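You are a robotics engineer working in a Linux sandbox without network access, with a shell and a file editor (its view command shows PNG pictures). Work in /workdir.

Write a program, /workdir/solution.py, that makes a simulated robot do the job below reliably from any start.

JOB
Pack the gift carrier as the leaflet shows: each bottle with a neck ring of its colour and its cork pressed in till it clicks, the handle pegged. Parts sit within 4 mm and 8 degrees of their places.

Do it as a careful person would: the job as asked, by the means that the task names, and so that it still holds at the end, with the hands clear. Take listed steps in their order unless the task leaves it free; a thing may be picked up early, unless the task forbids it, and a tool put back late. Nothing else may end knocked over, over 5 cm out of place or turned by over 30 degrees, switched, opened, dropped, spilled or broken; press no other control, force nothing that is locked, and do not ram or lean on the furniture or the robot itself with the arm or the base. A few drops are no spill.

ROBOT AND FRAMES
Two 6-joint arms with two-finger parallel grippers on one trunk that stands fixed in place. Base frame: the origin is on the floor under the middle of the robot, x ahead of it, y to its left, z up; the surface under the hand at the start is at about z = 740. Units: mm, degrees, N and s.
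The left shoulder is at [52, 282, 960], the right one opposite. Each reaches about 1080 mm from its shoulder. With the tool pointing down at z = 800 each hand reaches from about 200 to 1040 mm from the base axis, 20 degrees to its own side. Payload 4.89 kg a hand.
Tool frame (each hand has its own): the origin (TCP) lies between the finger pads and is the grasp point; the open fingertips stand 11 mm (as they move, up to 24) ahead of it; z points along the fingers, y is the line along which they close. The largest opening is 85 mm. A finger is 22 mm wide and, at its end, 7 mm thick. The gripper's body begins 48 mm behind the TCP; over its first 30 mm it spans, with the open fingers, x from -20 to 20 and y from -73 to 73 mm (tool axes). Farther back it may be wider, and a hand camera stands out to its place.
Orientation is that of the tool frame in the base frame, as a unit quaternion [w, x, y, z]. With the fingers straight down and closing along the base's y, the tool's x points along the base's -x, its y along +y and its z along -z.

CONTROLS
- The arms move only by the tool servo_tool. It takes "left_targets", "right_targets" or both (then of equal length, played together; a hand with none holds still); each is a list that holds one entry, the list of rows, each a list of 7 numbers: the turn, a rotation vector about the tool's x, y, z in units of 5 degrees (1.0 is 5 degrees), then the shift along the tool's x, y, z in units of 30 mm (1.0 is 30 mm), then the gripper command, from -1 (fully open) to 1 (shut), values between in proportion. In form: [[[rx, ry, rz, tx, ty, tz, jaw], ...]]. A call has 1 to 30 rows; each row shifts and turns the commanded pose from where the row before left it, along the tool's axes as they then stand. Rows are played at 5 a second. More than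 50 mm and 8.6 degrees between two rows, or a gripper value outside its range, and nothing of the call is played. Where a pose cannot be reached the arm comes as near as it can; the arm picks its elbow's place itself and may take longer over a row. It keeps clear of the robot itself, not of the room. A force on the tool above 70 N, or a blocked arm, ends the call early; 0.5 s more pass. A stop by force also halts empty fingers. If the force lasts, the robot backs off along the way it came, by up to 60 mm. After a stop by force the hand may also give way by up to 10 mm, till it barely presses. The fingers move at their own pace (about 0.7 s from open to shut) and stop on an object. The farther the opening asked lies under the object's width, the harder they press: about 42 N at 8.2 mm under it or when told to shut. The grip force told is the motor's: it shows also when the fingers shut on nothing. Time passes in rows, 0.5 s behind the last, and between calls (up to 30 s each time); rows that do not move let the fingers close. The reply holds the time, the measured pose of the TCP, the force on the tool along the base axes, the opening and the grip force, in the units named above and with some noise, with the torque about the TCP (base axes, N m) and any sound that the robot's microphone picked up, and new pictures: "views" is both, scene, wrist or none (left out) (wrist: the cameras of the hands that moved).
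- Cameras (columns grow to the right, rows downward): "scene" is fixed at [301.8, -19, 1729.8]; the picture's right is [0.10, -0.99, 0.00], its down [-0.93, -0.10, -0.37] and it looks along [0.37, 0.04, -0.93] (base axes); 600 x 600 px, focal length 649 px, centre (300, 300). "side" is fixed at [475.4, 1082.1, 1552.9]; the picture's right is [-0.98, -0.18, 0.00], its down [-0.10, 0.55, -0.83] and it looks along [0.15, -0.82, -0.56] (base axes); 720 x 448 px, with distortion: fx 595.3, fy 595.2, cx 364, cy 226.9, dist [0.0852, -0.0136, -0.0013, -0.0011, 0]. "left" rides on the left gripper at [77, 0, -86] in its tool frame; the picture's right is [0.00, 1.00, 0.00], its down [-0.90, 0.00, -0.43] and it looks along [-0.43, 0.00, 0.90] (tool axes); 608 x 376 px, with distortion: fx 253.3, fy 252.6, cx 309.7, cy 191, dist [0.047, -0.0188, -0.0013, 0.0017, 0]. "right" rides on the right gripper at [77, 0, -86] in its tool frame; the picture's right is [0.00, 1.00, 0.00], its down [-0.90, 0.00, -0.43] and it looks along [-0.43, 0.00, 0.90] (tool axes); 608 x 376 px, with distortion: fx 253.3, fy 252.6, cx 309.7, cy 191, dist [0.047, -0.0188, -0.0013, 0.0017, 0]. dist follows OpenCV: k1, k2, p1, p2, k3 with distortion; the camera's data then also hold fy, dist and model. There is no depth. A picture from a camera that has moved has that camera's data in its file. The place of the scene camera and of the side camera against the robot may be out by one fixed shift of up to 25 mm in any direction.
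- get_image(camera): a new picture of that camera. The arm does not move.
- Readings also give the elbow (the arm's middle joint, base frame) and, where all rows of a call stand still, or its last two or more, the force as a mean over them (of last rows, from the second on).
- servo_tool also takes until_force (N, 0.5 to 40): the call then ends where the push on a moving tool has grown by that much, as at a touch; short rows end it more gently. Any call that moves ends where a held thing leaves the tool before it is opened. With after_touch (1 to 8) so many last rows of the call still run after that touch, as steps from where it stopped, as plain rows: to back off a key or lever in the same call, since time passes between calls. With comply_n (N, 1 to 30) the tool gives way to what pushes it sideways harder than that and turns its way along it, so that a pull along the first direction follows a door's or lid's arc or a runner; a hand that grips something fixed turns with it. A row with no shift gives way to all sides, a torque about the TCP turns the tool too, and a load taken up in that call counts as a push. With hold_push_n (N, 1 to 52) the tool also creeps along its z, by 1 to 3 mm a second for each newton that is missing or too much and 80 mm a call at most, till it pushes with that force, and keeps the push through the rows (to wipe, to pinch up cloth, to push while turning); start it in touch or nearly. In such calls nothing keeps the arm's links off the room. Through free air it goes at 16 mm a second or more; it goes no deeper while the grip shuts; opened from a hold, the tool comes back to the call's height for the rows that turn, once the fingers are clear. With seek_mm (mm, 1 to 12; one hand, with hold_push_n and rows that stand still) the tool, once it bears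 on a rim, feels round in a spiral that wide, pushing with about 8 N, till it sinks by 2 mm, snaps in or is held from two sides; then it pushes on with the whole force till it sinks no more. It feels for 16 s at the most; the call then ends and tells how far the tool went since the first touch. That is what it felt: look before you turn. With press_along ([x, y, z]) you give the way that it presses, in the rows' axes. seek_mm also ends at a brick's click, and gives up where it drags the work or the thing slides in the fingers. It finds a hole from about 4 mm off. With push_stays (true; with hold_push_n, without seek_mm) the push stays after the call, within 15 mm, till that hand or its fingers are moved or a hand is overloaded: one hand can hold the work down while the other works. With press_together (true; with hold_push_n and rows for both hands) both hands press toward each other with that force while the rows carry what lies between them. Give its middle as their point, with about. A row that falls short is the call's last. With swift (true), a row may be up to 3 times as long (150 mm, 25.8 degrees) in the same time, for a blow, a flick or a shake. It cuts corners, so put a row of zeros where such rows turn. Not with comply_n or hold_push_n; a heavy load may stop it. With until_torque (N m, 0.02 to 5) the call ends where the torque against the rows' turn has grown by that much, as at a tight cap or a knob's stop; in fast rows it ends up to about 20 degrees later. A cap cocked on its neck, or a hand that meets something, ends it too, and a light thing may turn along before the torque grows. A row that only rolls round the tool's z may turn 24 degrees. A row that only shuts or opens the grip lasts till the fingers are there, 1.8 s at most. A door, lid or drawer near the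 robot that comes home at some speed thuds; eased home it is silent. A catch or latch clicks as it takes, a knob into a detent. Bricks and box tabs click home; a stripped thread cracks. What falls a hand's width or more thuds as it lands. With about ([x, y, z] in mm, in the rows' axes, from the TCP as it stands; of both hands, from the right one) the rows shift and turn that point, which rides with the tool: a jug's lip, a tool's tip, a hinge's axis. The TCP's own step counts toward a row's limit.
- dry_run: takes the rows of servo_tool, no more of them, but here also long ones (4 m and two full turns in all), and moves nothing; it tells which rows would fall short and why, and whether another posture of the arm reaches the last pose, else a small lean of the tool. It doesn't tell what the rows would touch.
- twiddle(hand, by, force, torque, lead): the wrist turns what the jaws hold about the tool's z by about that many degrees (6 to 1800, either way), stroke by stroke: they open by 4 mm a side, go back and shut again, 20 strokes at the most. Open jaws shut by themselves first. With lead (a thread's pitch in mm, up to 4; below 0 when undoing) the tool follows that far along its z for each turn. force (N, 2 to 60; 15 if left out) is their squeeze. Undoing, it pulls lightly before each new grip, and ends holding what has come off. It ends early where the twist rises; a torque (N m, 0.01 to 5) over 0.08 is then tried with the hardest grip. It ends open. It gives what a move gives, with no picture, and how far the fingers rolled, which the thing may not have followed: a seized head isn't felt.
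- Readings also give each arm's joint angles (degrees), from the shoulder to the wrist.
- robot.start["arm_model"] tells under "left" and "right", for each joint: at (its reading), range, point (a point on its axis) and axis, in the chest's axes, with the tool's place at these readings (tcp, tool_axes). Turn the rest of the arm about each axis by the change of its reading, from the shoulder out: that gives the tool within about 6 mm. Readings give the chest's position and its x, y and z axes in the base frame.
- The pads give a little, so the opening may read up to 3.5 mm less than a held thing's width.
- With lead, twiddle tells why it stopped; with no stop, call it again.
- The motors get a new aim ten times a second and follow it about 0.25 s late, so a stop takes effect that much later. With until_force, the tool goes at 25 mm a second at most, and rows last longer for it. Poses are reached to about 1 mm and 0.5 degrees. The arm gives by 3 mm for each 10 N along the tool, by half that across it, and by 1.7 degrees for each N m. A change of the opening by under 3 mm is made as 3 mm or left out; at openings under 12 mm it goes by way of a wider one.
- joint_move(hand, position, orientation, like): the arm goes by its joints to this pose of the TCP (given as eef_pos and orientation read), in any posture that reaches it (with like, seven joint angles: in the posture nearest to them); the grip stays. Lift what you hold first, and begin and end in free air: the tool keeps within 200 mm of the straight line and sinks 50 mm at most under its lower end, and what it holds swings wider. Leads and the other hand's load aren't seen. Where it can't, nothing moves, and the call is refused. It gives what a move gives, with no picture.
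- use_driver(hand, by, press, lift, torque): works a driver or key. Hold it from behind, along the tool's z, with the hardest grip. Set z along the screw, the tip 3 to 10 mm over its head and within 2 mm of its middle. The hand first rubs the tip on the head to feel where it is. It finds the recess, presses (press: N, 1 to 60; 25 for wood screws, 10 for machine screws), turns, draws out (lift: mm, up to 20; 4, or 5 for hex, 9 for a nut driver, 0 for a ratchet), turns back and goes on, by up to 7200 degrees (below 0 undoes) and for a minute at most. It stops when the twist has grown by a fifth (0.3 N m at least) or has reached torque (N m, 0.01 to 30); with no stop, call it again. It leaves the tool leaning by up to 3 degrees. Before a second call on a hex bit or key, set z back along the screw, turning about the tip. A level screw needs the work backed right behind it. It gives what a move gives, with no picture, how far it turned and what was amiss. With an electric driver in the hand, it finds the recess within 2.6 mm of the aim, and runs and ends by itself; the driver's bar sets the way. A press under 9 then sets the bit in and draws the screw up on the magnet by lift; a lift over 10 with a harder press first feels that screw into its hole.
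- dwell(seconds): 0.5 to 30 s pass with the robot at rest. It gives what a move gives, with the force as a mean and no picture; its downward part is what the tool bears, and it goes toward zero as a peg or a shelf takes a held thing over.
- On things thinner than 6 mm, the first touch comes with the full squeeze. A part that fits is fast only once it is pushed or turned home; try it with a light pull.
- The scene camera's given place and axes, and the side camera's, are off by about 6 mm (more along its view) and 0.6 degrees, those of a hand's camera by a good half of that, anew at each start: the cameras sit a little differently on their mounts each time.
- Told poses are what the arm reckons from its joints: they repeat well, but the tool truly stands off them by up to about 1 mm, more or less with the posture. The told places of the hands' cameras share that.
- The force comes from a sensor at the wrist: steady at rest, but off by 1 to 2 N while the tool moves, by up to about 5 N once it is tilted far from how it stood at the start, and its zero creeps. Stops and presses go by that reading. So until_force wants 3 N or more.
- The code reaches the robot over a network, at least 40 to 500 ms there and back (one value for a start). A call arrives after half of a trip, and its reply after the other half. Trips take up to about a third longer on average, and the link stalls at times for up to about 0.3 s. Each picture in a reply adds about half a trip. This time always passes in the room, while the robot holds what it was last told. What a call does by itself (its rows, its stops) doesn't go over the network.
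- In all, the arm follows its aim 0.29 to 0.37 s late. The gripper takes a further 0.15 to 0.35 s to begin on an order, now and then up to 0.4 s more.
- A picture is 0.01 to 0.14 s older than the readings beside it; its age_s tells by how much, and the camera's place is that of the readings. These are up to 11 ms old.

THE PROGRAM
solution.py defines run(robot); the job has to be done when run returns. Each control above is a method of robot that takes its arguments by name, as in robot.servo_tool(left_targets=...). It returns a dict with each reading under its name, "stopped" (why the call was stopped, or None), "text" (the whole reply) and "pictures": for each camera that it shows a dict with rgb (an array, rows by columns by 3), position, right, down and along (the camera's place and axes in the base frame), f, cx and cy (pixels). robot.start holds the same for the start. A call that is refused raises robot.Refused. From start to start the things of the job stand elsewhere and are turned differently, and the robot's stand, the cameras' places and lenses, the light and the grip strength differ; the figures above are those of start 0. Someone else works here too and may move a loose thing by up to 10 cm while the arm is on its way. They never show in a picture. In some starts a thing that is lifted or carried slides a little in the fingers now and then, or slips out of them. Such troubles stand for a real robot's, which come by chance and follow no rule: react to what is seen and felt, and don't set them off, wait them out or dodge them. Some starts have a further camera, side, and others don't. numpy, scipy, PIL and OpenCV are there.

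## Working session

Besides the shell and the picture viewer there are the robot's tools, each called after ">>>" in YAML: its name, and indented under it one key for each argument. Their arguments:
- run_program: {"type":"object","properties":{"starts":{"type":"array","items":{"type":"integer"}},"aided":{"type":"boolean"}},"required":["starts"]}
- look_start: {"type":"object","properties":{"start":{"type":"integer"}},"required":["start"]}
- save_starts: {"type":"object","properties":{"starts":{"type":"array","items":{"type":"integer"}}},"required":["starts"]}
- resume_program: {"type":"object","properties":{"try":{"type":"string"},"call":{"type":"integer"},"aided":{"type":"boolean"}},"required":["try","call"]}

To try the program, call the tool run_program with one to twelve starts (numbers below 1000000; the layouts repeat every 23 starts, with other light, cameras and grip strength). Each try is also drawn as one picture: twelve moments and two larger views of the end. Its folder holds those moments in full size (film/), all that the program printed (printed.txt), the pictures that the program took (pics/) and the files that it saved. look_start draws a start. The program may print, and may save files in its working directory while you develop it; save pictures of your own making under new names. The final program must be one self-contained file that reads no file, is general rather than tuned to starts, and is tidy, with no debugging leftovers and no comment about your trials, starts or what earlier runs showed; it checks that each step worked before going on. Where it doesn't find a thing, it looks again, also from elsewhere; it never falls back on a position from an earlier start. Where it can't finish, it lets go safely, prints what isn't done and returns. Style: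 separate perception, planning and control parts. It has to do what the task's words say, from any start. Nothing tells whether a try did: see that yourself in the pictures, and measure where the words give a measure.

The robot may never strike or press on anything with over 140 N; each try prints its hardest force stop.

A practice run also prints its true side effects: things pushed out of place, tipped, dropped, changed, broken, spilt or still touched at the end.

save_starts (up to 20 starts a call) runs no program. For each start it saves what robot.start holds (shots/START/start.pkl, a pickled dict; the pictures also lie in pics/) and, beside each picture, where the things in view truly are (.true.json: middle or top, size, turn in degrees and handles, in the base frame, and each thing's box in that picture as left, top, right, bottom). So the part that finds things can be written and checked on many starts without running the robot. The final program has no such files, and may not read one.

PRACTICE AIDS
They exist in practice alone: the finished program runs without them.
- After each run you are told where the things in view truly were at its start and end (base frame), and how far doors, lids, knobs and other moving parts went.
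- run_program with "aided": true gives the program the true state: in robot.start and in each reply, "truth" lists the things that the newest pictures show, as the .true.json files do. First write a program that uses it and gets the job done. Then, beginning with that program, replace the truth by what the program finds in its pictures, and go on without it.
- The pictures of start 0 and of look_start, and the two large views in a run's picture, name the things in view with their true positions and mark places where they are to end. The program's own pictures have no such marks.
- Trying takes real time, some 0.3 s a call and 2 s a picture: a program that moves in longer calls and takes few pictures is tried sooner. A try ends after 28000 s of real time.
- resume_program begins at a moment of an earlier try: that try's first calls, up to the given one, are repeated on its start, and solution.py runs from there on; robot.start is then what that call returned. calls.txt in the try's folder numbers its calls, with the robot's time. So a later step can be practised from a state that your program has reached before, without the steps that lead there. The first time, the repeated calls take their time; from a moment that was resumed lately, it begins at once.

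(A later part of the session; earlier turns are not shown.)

```bash
cd /workdir && cat t12.py t8.py; cat runs/013_start1/log.txt | head -150
```

```text
from lib import *
import t8
from multiprocessing import Pool
cv2.setNumThreads(1)
def tl(T): return '%+.0f/%.0f'%(np.degrees(np.arcsin(T[2,0])),heading(-T[:3,0]))
def run(s):
    sc=t8.load(s); out=[f'== {s}']; at={n:a.parking for n,a in ARMS.items()}; last=None
    for kind in PACKING_ORDER:
        for t in sc.of(kind):
            t0=time.time(); legs=plan_packing(t,sc); dt=time.time()-t0
            if not legs:
                out.append(f'   {t} at {t.pose[:3,3].round()} yaw {heading(t.pose[:3,0]):.0f} NO PLAN {dt:.0f}s'); h,seat=open_seats(t,sc)[0]; t.put(h.pose@seat,h); continue
            d=''
            for l in legs:
                arm=ARMS[l.hand]; t0=time.time(); w=kind.width
                if last and last!=l.hand:
                    if not plan_route(ARMS[last],at[last],ARMS[last].parking,hand_points(40),Terrain(sc.things)): d+=' NOPARK'
                    at[last]=ARMS[last].parking
                a=raised(l.start.pose@l.take,l.lift); r1=plan_route(arm,at[l.hand],a,hand_points(w+APPROACH_GAP),Terrain(sc.things))
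                b=raised(l.end.way[0]@l.leave,l.end.headroom); r2=plan_route(arm,l.start.pose@l.take,b,np.vstack([hand_points(w),apply(inverse(l.leave),thing_points(kind))]),l.end.terrain)
                at[l.hand]=l.end.pose@l.leave; last=l.hand
                d+=f' | {l.hand[0]} c{l.cost:.1f} {tl(l.start.pose@l.take)}>{tl(at[l.hand])} tip{apply(l.take,[0,0,finger_tip(w)]).round()} r{len(r1 or [])},{len(r2 or [])} {time.time()-t0:.1f}s'+(' NOROUTE' if not(r1 and r2) else '')
            if V or len(legs)>1 or 'NO' in d or legs[0].cost>6 or dt>10: out.append(f'   {t} {t.pose[:2,3].round()} {dt:.1f}s'+d)
            t.put(legs[-1].end.pose,legs[-1].end.holder)
    return '\n'.join(out)
V='-v' in sys.argv
if __name__=='__main__':
    with Pool(2) as p:
        for o in p.imap(run,[int(a) for a in sys.argv[1:] if a!='-v'] or range(23)): print(o,flush=True)
from lib import *
from multiprocessing import Pool
cv2.setNumThreads(1)
def path(s): return sorted(glob.glob(f'runs/0*_start{s}/truth.pkl'))[-1][:-10] if s not in(5,) else 'runs/007_start5'
def dump(sc): return [(t.kind.name,t.colour,None if t.seat is None else t.seat,None if t.holder is None else sc.inventory.index(t.holder)) for t in sc.inventory]
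def load(s):
    sc=Scene()
    for t,(k,c,seat,h) in zip(sc.inventory,pickle.load(open(f'scenes/{s}.pkl','rb'))): t.seat=seat; t.holder=None if h is None else sc.inventory[h]
    sc.table=box((380,1250),(-650,750),(0,2000))
    return sc
def run(s):
    vs,cams=mkviews([v for v in pickle.load(open(path(s)+'/views.pkl','rb')) if v['tag']=='survey'])
    T=pickle.load(open(path(s)+'/truth.pkl','rb')) or []
    t0=time.time(); sc=Scene(); sc.first_survey(vs); m=sc.tell_dividers_apart(vs) if sc.rack.is_found else 0
    out=f'{s:2d} {time.time()-t0:.0f}s miss {[str(t) for t in sc.missing]} div {m:.2f} {"near" if sc.of(LOWER_DIVIDER)[0].middle[0]<sc.of(UPPER_DIVIDER)[0].middle[0] else "FAR"}'
    out+=' fing '+' '.join('%.2f'%support([finger_sighting(v,0) for v in vs if v.camera is c],np.zeros(6)) for c in cams.values())
    if T:
        e=[min(np.linalg.norm(np.array(u['centre'][:2])-t.middle[:2]) for t in sc.things) for u in T]; out+=f' err max {max(e):.1f} {T[int(np.argmax(e))]["name"][-8:]}'
    out+=' |'
    for k,_ in INVENTORY:
        A=[(agreement(sc.group(t),vs,sc.things),t) for t in sc.of(k) if t.is_found]
        if A: out+=f' {k.name[:3]} {min(a[0][0] for a in A):.2f}/{min(a[0][1] for a in A):.0f}'+''.join('' if t.pose[2,2]>.9 else 'l' if t.pose[2,2]>.2 else 'L' if t.pose[2,2]>-.5 else 'U' for a,t in A)
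    out+=' E %.2f %.2f'%tuple(fit([t],vs,sc.things,ON_TABLE) for t in (sc.carrier,sc.of(LEAFLET)[0]) if t.is_found) if sc.of(LEAFLET)[0].is_found else ''
    os.makedirs('scenes',exist_ok=True); pickle.dump(dump(sc),open(f'scenes/{s}.pkl','wb'))
    cv2.imwrite(f'scenes/{s}.png',np.hstack([draw(vs[i],sc.things,1) for i in (2,len(vs)//2-1,len(vs)//2+2)]))
    return out
if __name__=='__main__':
    with Pool(2) as p:
        for o in p.imap(run,[int(a) for a in sys.argv[1:]] or range(23)): print(o,flush=True)
TAKE slot-up divider [774.5 231.9 745.6] call 31 t74 left c3.6 -0/-71>-0/89 tip [16.9 -0.  44.5]
    v14 rack ok [-0.1  0.4  0.1 -0.  -0.  -0. ] e0.54 m1.30 
    v14 slot-up divider ok [-0.1  0.5  0.1  0.  -0.1 -0. ] e0.63  
    v15 rack ok [ 0.  -0.6  0.1 -0.  -0.   0.1] e0.40 m1.22 
    v15 slot-up divider ok [ 0.1 -0.5  0.1  0.  -0.1  0.1] e0.36  
    feel 39 free [ 0.4  0.9 -0.5] F [-0.1 -0.5  0.3] M [ 70 -20   0]
    open 0 4.9 grip 39.9 F [-0.1 -0.4  0.5]
  LEAVE [784.5  66.6 748.1] on carrier call 41
    v16 hand  [-0.1 -0.2  0.   0.1 -0.  -0. ] e0.63 alt 0.71 [-0.6  2.5 -1. ] w 4.9 F [ 0.1 -0.  -0.1] ERR[-0.4 -0.2 -0.5] tilt 1/0.2
    v16 carrier ok [ 0.3 -0.1 -0.2  0.  -0.  -0. ] e0.69 m1.39 ERR[ 0.7  0.5 -0.2] tilt 0/0.1
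    feel 47 free [ 0.5  0.1 -0.4] F [-0.2 -0.6  0.1] M [ 90 -30  10]
    v17 hand  [ 0.1 -0.   0.   0.   0.   0. ] e0.69 alt 0.72 [-0.5  1.7 -0.6] w 4.9 F [-0.2 -0.3  0.1] ERR[ 0.1 -0.2 -0.4] tilt 1/0.2
    v17 carrier ok [-0.4 -0.1  0.1  0.  -0.   0.1] e0.72 m1.41 ERR[ 0.4  0.3 -0.1] tilt 0/0.1
    feel 50 free [-0.4  0.4 -0. ] F [-0.5 -0.3  0.2] M [ 30 -70   0]
    v18 hand  [-0.  0. -0. -0.  0. -0.] e0.00 alt 0.00 [-0. -0.  0.] w 4.9 F [-0.4 -0.2  0.1] ERR[-0.  -0.3 -0.3] tilt 0/0.0
    v18 carrier ok [ 0.  -0.  -0.1  0.   0.  -0. ] e0.78 m1.45 ERR[ 0.4  0.3 -0.2] tilt 0/0.1
    feel 55 HIT [ 0.1 -0.2  2.7] F [ 0.2 -0.2  0.8] M [50 10  0]
  reached [ 0.3 -0.1 -0.3 -0.1 -0.1  0.1] F [ 0.2 -0.2  0.8]
    v19 carrier ok [ 0.  0.  0.  0. -0. -0.] e0.79 m1.46 ERR[ 0.4  0.4 -0.2] tilt 0/0.1
    v19 slot-up divider ok [ 0.   0.1  0.   0.  -0.  -0. ] e0.00  ERR[ 0.3  0.2 -0.2] tilt 0/0.1
TAKE slot-down divider [815.7 245.7 745.8] call 58 t167 left c1.9 -10/109>-10/-1 tip [-28.2   0.   35.5]
    v20 rack ok [ 0.3  0.4  0.   0.  -0.  -0.1] e0.77 m1.45 
    v20 slot-down divider ok [ 0.2  0.5  0.   0.  -0.1 -0.1] e0.78  ERR[-0.1  0.2 -0.2] tilt 180/0.3
    v21 rack ok [ 0.1 -0.2  0.2 -0.   0.  -0. ] e0.63 m1.36 
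    v21 slot-down divider ok [ 0.3 -0.3  0.1 -0.   0.1  0.2] e0.59  ERR[ 0.2 -0.1 -0.1] tilt 180/0.2
    feel 66 free [ 0.4 -0.2  0.2] F [0.1 0.3 0.3] M [-60  10   0]
    open 0 4.9 grip 40.3 F [0.2 0.2 0.1]
  LEAVE [784.5  66.5 747.8] on carrier call 68
    v22 hand  [-0.1 -0.  -0.  -0.  -0.   0. ] e0.64 alt 0.67 [-1.2  0.6  1.1] w 4.9 F [ 0.4  0.2 -0. ] ERR[-0.4 -0.3  0.5] tilt 180/0.4
    v22 carrier ok [ 0.  0. -0. -0.  0. -0.] e0.80 m1.46 ERR[ 0.4  0.4 -0.2] tilt 0/0.1
    feel 73 free [-0.5  0.3  0.1] F [0.8 0.  0. ] M [  0 120 -10]
    v23 hand  [ 0.1 -0.   0.   0.   0.   0.1] e0.57 alt 0.61 [ 1.1 -2.5  1.7] w 4.9 F [ 0.7 -0.   0.3] ERR[ 0.1 -0.  -0. ] tilt 180/0.4
    v23 carrier ok [-0.2 -0.  -0.1 -0.   0.  -0. ] e0.78 m1.45 ERR[ 0.3  0.4 -0.4] tilt 0/0.1
    feel 78 HIT [-1.4  0.3  3.3] F [0.4 0.1 0.7] M [-30  60 -10]
  reached [-1.2  0.5  0.4  0.2 -0.2  0.1] F [0.4 0.1 0.7]
    v24 carrier ok [-0.4  0.6  0.4  0.   0.   0. ] e0.80 m1.46 ERR[-0.2  0.   0. ] tilt 0/0.1
    v24 slot-down divider ok [-0.6  0.3  0.4 -0.   0.   0. ] e0.46  ERR[-0.5  0.3  0. ] tilt 180/0.0
TAKE red bottle [912.6 225.4 740.1] call 81 t217 left c1.2 +10/139>+10/104 tip [  2.4   0.6 100.5]
    v25 bottle ok [-1.7  2.   0.   0.  -0.   0.1] e0.37 m0.88 ERR[-2.   2.4  0.1] tilt 0/0.0
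    v26 bottle ok [ 0.3  0.5  0.  -0.  -0.  -0.4] e0.27 m0.73 ERR[-1.7  2.9  0.1] tilt 0/0.0
    feel 90 free [ 0.1 -0.2 -0. ] F [-0.1 -0.4  0.5] M [ 90 -10  10]
    open 0 18.9 grip 43.1 F [-0.3 -0.4  0.6]
  LEAVE [758.1  42.4 748. ] on carrier call 92
    v27 hand  [ 0.2 -0.1  0.   0.   0.  -0. ] e0.30 alt 0.45 [ 6.2 -7.6  2.9] w 18.9 F [-0.7 -0.5 -1.8] ERR[-0.4  2.8 -0.2] tilt 1/0.3
    v27 carrier ok [ 0.2  0.3 -0.  -0.  -0.   0.1] e0.70 m1.37 ERR[0.1 0.3 0. ] tilt 0/0.0
    feel 97 free [ 0.4  0.4 -0.8] F [-0.6 -0.5 -1.4] M [110 -60  20]
    v28 hand  [-0.1 -0.3  0.   0.1 -0.   0. ] e0.20 alt 0.35 [ 7.4 -5.3  0.1] w 18.9 F [-0.5 -0.4 -1.6] ERR[ 0.2  3.5 -0.6] tilt 0/0.4
    v28 carrier ok [-0.3 -0.  -0.   0.   0.   0.1] e0.76 m1.40 ERR[-0.2  0.2 -0. ] tilt 0/0.0
    feel 101 HIT [-0.1  2.   2.8] F [-0.6 -0.5 -1.8] M [100 -90  30]
  reached [-2.6  0.2 -0.2  0.2  0.3 -0.1] F [-0.6 -0.5 -1.8]
    v29 carrier ok [-0.  -0.2 -0.2  0.   0.  -0. ] e0.80 m1.44 ERR[-0.2 -0.  -0.2] tilt 0/0.1
    v29 bottle ok [ 0.   0.3 -0.2  0.   0.  -0. ] e0.31  ERR[ 0.4  3.2 -0.3] tilt 0/0.1
TAKE red bottle [580.6 156.1 739.9] call 104 t270 left c1.6 +0/-166>+0/-76 tip [  0.    0.  100.5]
    v30 bottle ok [ 1.3  0.4 -0.  -0.   0.   0.1] e0.48 m0.54 ERR[ 2.   0.5 -0.1] tilt 0/0.0
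    v31 bottle ok [ 0.1  0.8 -0.   0.   0.   0.1] e0.35 m0.53 ERR[ 2.   1.3 -0.1] tilt 0/0.0
    feel 113 free [-0.3  0.2  0.7] F [-0.4 -0.2  0.5] M [ 40 -60   0]
    open 0 18.9 grip 42.9 F [-0.3 -0.2  0.5]
  LEAVE [809.5  91.8 747.8] on carrier call 115
    v32 hand  [ 0.2 -0.1  0.   0.   0.   0. ] e0.18 alt 0.35 [ 6.6  0.6 -2.3] w 18.9 F [-0.1 -0.6 -1.5] ERR[-1.1  3.4 -0.9] tilt 0/0.1
    v32 carrier ok [ 0.1  0.  -0.2 -0.   0.  -0. ] e0.78 m1.32 ERR[-0.1  0.  -0.4] tilt 0/0.1
    feel 120 free [-0.3  0.9 -0.9] F [ 0.  -0.4 -1.5] M [60  0  0]
    v33 hand  [ 0.2 -0.1  0.   0.   0.  -0. ] e0.18 alt 0.32 [-1.5  1.5 -4.2] w 18.9 F [-0.  -0.3 -1.6] ERR[-1.8  2.8 -0.3] tilt 0/0.1
    v33 carrier ok [-0.2 -0.1  0.2  0.  -0.  -0. ] e0.72 m1.23 ERR[-0.3 -0.1 -0.2] tilt 0/0.1
    feel 124 HIT [-0.5  1.   2.9] F [-0.3 -0.4 -1.3] M [ 60 -40   0]
  reached [-0.8 -0.6 -0.1 -0.  -0.1 -0. ] F [-0.3 -0.4 -1.3]
    v34 carrier ok [ 0.1  0.1 -0.2  0.  -0.  -0.1] e0.74 m1.35 ERR[-0.2 -0.  -0.4] tilt 0/0.1
    v34 bottle ok [ 0.4  0.2 -0.2  0.   0.  -0.1] e0.09  ERR[-1.7  2.7 -0.4] tilt 0/0.1
TAKE yellow bottle [907.6  93.  740.1] call 127 t331 left c1.2 +20/130>+20/89 tip [  2.5  -0.  103.5]
    v35 bottle ok [-0.2  0.3 -0.   0.  -0.  -0. ] e0.55 m1.29 ERR[0.4 0.3 0.1] tilt 0/0.0
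    v36 bottle ok [-0.3 -0.4 -0.   0.  -0.  -0.4] e0.55 m1.19 ERR[ 0.1 -0.1  0.1] tilt 0/0.0
    feel 137 free [-0.  -0.  -0.1] F [-0.4 -1.1  0.7] M [190 -30  20]
    open 0 18.4 grip 42.5 F [-0.6 -1.1  0.8]
  LEAVE [808.5  41.3 747.5] on carrier call 139
    v37 hand  [ 0.1  0.1  0.  -0.  -0.  -0. ] e0.44 alt 0.50 [ 1.2 -0.7 -0.7] w 18.4 F [-1.2 -1.1 -1.4] ERR[0.1 1.  0.7] tilt 0/0.5
    v37 carrier ok [ 0.1  0.6  0.  -0.  -0.   0.1] e0.53 m0.32 ERR[-0.1  0.6 -0.4] tilt 0/0.1
    feel 144 free [ 0.3  0.1 -1.1] F [-1.2 -1.5 -1.6] M [ 260 -170   60]
    v38 hand  [-0.   0.1  0.  -0.  -0.  -0. ] e0.40 alt 0.45 [ 1.  -0.3 -0.7] w 18.4 F [-1.3 -1.2 -1.4] ERR[0.2 0.2 0.7] tilt 0/0.5
    v38 carrier ok [ 0.2 -0.4  0.2 -0.1 -0.   0.1] e0.55 m0.33 ERR[ 0.1  0.2 -0.2] tilt 0/0.1
    feel 148 HIT [0.8 0.1 3.6] F [-1.3 -0.7  0.6] M [ 160 -170   60]
  reached [-0.4  1.3  0.6  0.3  0.1 -0.2] F [-1.3 -0.7  0.6]
    v39 carrier ok [-0.4 -0.1 -0.1  0.  -0.   0. ] e0.58 m0.35 ERR[-0.3  0.1 -0.3] tilt 0/0.1
    v39 bottle ok [-0.3 -0.  -0.1  0.   0.   0. ] e0.35  ERR[-0.1  0.9 -0.3] tilt 0/0.1
TAKE yellow bottle [713.3 352.9 739.8] call 151 t387 left c1.1 +10/1>+10/-106 tip [ -2.4   0.6 103.5]
    v40 bottle ok [-0.3  0.3 -0.   0.  -0.  -0. ] e0.46 m1.07 ERR[ 1.   1.1 -0.2] tilt 0/0.0
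    v41 bottle ok [-0.5 -0.5 -0.1  0.  -0.   1.4] e0.50 m1.04 ERR[ 0.5  0.7 -0.2] tilt 0/0.0
    feel 159 free [-0.1 -0.2  0.4] F [-0.9 -0.4  0.4] M [  60 -150  -20]
    open 0 18.9 grip 42.6 F [-0.7 -0.7  0.2]
  LEAVE [759.1  92.9 747.6] on carrier call 161
    v42 hand  [ 0.3 -0.   0.1 -0.  -0.  -0. ] e0.35 alt 0.43 [-0.2 -4.7  0. ] w 18.9 F [-0.2  0.  -2. ] ERR[-0.3  0.2  0. ] tilt 0/0.3
    v42 carrier ok [ 0.1 -0.2 -0.   0.  -0.  -0.2] e0.66 m1.33 ERR[-0.2 -0.1 -0.4] tilt 0/0.1
    feel 166 free [-0.1 -1.  -0.7] F [ 0.3 -0.1 -1.9] M [-10  50 -10]
    v43 hand  [ 0.2  0.   0.1 -0.  -0.  -0. ] e0.35 alt 0.44 [ 1.1 -1.1 -1.9] w 18.9 F [ 0.2 -0.1 -2. ] ERR[ 0.3  0.1 -1. ] tilt 0/0.3
    v43 carrier ok [ 0.   0.   0.3  0.  -0.   0.1] e0.64 m0.38 ERR[-0.2 -0.  -0.1] tilt 0/0.1
    feel 170 HIT [-0.8 -2.4  2.5] F [ 0.   0.  -2.1] M [ 50  20 -10]
  reached [ 2.1 -0.7 -0.5  0.   0.2 -0.2] F [ 0.   0.  -2.1]
    v44 carrier ok [-0.  -0.   0.3  0.   0.  -0. ] e0.65 m0.39 ERR[-0.2 -0.1  0.2] tilt 0/0.1
    v44 bottle ok [-0.1 -0.7  0.3  0.   0.1 -0. ] e0.36  ERR[ 0.3 -0.4  0.2] tilt 0/0.1
TAKE red ring [524.   74.  740.1] call 173 t438 right c2.1 +0/136>+0/-76 tip [0.  0.  1.5]
    v45 ring ok [-0.2  0.1  0.  -0.  -0.  -0. ] e0.73 m1.41 ERR[-0.2  0.   0.1] tilt 0/0.0
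    v46 ring ok [-0.4  0.1 -0.  -0.  -0.  -0.1] e0.61 m1.34 ERR[-0.6  0.2  0. ] tilt 0/0.0
    feel 182 free [0.3 0.4 0.6] F [-0.2 -0.2  0.1] M [ 20 -40  30]
    open 0 31.6 grip 43.3 F [-0.1 -0.1  0.3]
  LEAVE [758.4  44.2 837.6] on red bottle call 184
    v47 hand  [-0.1 -0.  -0.   0.   0.  -0. ] e0.43 alt 0.53 [-1.4  5.3 -4.1] w 31.6 F [-0.1 -0.1 -0.3] ERR[-0.6 -0.3  0.4] tilt 0/0.1
    v47 carrier ok [-0.2  0.4  0.2  0.1  0.   0. ] e0.82 m1.40 ERR[-0.4  0.4  0.3] tilt 0/0.1
    v47 bottle ok [-0.9  1.   0.1  0.1  0.1  0. ] e0.41  ERR[-0.4  4.2  0.3] tilt 0/0.1
    feel 190 free [ 0.  -0.1 -0.2] F [-0.1  0.7 -0.1] M [-110  -10   30]
    v48 hand  [-0.  0.  0. -0.  0.  0.] e0.39 alt 0.51 [-1.4  5.4 -4.2] w 31.6 F [-0.1  0.6 -0.1] ERR[-0.3  0.  -0.3] tilt 0/0.3
    v48 carrier ok [-0.1  0.  -0.3  0.   0.   0.1] e0.82 m1.44 ERR[-0.5  0.4  0. ] tilt 0/0.2
    v48 bottle ok [-0.3  0.5 -0.3  0.   0.   0.1] e0.31  ERR[-0.8  4.7 -0.1] tilt 0/0.2
    feel 193 HIT [ 0.4  0.3 33.6] F [-0.4 -0.3  0.6] M [ 10 -60  20]
    feel 195 HIT [ 0.3 -0.4 32.7] F [0.2 0.3 0. ] M [-60  10  10]
    feel 197 HIT [ 0.1 -0.2 33.4] F [ 0.1 -0.1  1. ] M [-20  50  10]
    feel 199 HIT [ 0.2  0.3 33.5] F [-0.2 -0.1  0.8] M [  0 -10  10]
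    feel 201 HIT [ 0.2  0.3 33.4] F [ 0.1 -0.1  0.4] M [10 10 10]
    feel 203 HIT [ 0.4  0.2 33. ] F [0.3 0.2 0.1] M [-30  40  10]
    feel 205 HIT [ 0.6 -0.2 32.7] F [0.3 0.5 0.1] M [-90  40  10]
    feel 207 HIT [0.3 0.  3.4] F [0.  0.2 0. ] M [-40   0  30]
  reached [ 3.8  0.3  0.4  0.1 -0.  -0.2] F [0.  0.2 0. ]
    v49 carrier ok [-0.  -0.   0.2 -0.   0.  -0. ] e0.77 m1.41 ERR[-0.6  0.4  0.2] tilt 0/0.1
    v49 bottle ok [-0.4  0.4  0.3 -0.   0.  -0. ] e0.38  ERR[-1.2  5.1  0.2] tilt 0/0.2
    v49 ring ok [-0.5 -0.3  0.3 -0.   0.  -0. ] e0.31  ERR[-1.   1.8 -0.3] tilt 0/0.2
TAKE red ring [ 861.2 -170.2  739.9] call 210 t518 right c4.5 +20/-148>+20/-91 tip [-7.5  0.   6. ]
    v50 ring ok [-0.8  0.6 -0.  -0.   0.   0. ] e0.64 m1.29 ERR[-0.5  1.3 -0.2] tilt 0/0.0
    v51 ring ok [ 0.7 -0.7 -0.  -0.   0.   0. ] e0.65 m1.35 ERR[ 0.2  0.7 -0.2] tilt 0/0.0
    feel 218 free [ 0.2 -0.1  0.3] F [ 0.6  0.4 -0.3] M [-50 100  40]
    open 0 31.3 grip 42.6 F [ 0.6  0.5 -0. ]
  LEAVE [808.9  93.1 837.8] on red bottle call 220
    v52 hand  [-0.1  0.  -0.   0.  -0.   0. ] e0.48 alt 0.58 [-0.4  2.7 -2.9] w 31.3 F [ 0.2 -0.7 -0.2] ERR[-0.1  0.8 -0.6] tilt 0/0.3
    v52 carrier ok [ 0.4  0.4 -0.1 -0.  -0.  -0.1] e0.71 m0.42 ERR[-0.1  0.8  0.1] tilt 0/0.1
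    v52 bottle ok [ 0.4  1.  -0.1 -0.  -0.  -0.1] e0.21  ERR[-1.7  4.2  0.2] tilt 0/0.1
    feel 225 free [ 0.4 -0.1  0.2] F [ 0.2 -0.4  0.4] M [10 20 30]
    v53 hand  [-0.1 -0.   0.   0.  -0.   0. ] e0.46 alt 0.59 [-0.5  2.1 -1.7] w 31.3 F [ 0.2 -0.5  0.3] ERR[-0.3 -0.1  0.1] tilt 0/0.3
    v53 carrier ok [-0.3 -0.5 -0.  -0.  -0.  -0. ] e0.78 m0.47 ERR[-0.4  0.3  0.1] tilt 0/0.1
    v53 bottle ok [-0.2 -0.3  0.  -0.   0.  -0. ] e0.27  ERR[-1.9  3.8  0.2] tilt 0/0.1
    feel 228 HIT [ 0.6  0.8 32.7] F [ 0.2 -0.9  0. ] M [130  10  40]
    feel 230 HIT [ 0.8 -0.6  3. ] F [ 1.3 -0.2  0.9] M [-10 100  80]
  reached [ 2.5  0.8  0.  -0.1  0.1 -0.1] F [ 1.3 -0.2  0.9]
    v54 carrier ok [0.  0.2 0.  0.  0.  0. ] e0.76 m1.30 ERR[-0.4  0.5  0.1] tilt 0/0.2
    v54 bottle ok [-0.   0.4 -0.   0.  -0.   0. ] e0.24  ERR[-2.   4.2  0.2] tilt 0/0.1
    v54 ring ok [-0.3 -0.4  0.   0.  -0.   0. ] e0.44  ERR[-0.5  1.9 -0.3] tilt 0/0.1
TAKE yellow ring [547.5 -49.  739.7] call 233 t565 left c2.8 +0/76>+0/-121 tip [0. 0. 3.]
    v55 ring ok [ 0.  -0.2 -0.  -0.  -0.   0.1] e0.68 m1.31 ERR[-0.5 -0.2 -0.4] tilt 0/0.0
    v56 ring ok [-0.4 -0.7 -0.1 -0.   0.   0.2] e0.53 m1.20 ERR[-0.9 -0.9 -0.4] tilt 0/0.0
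    feel 242 free [ 0.1 -0.7  0.2] F [-0.4 -0.3  0.6] M [ 40 -60 -10]
    open 0 30.8 grip 42.4 F [-0.5 -0.3  0.6]
  LEAVE [758.1  91.1 837.7] on yellow bottle call 244
      ! 246 stopped in row 11 (left hand): the held thing left the tool; the commanded pose is now the measured one | heard: thud ['stopped', 'text', 'time_s', 'heard', 'stopped in row 11 (left hand)', 'truth', 'pictures']
>>> Setback: the left hand was stopped on its way: stopped in row 11 (left hand): the held thing left the tool; the commanded pose is now the measured one.
>>> Setback: the yellow ring has slipped out of the fingers.
```

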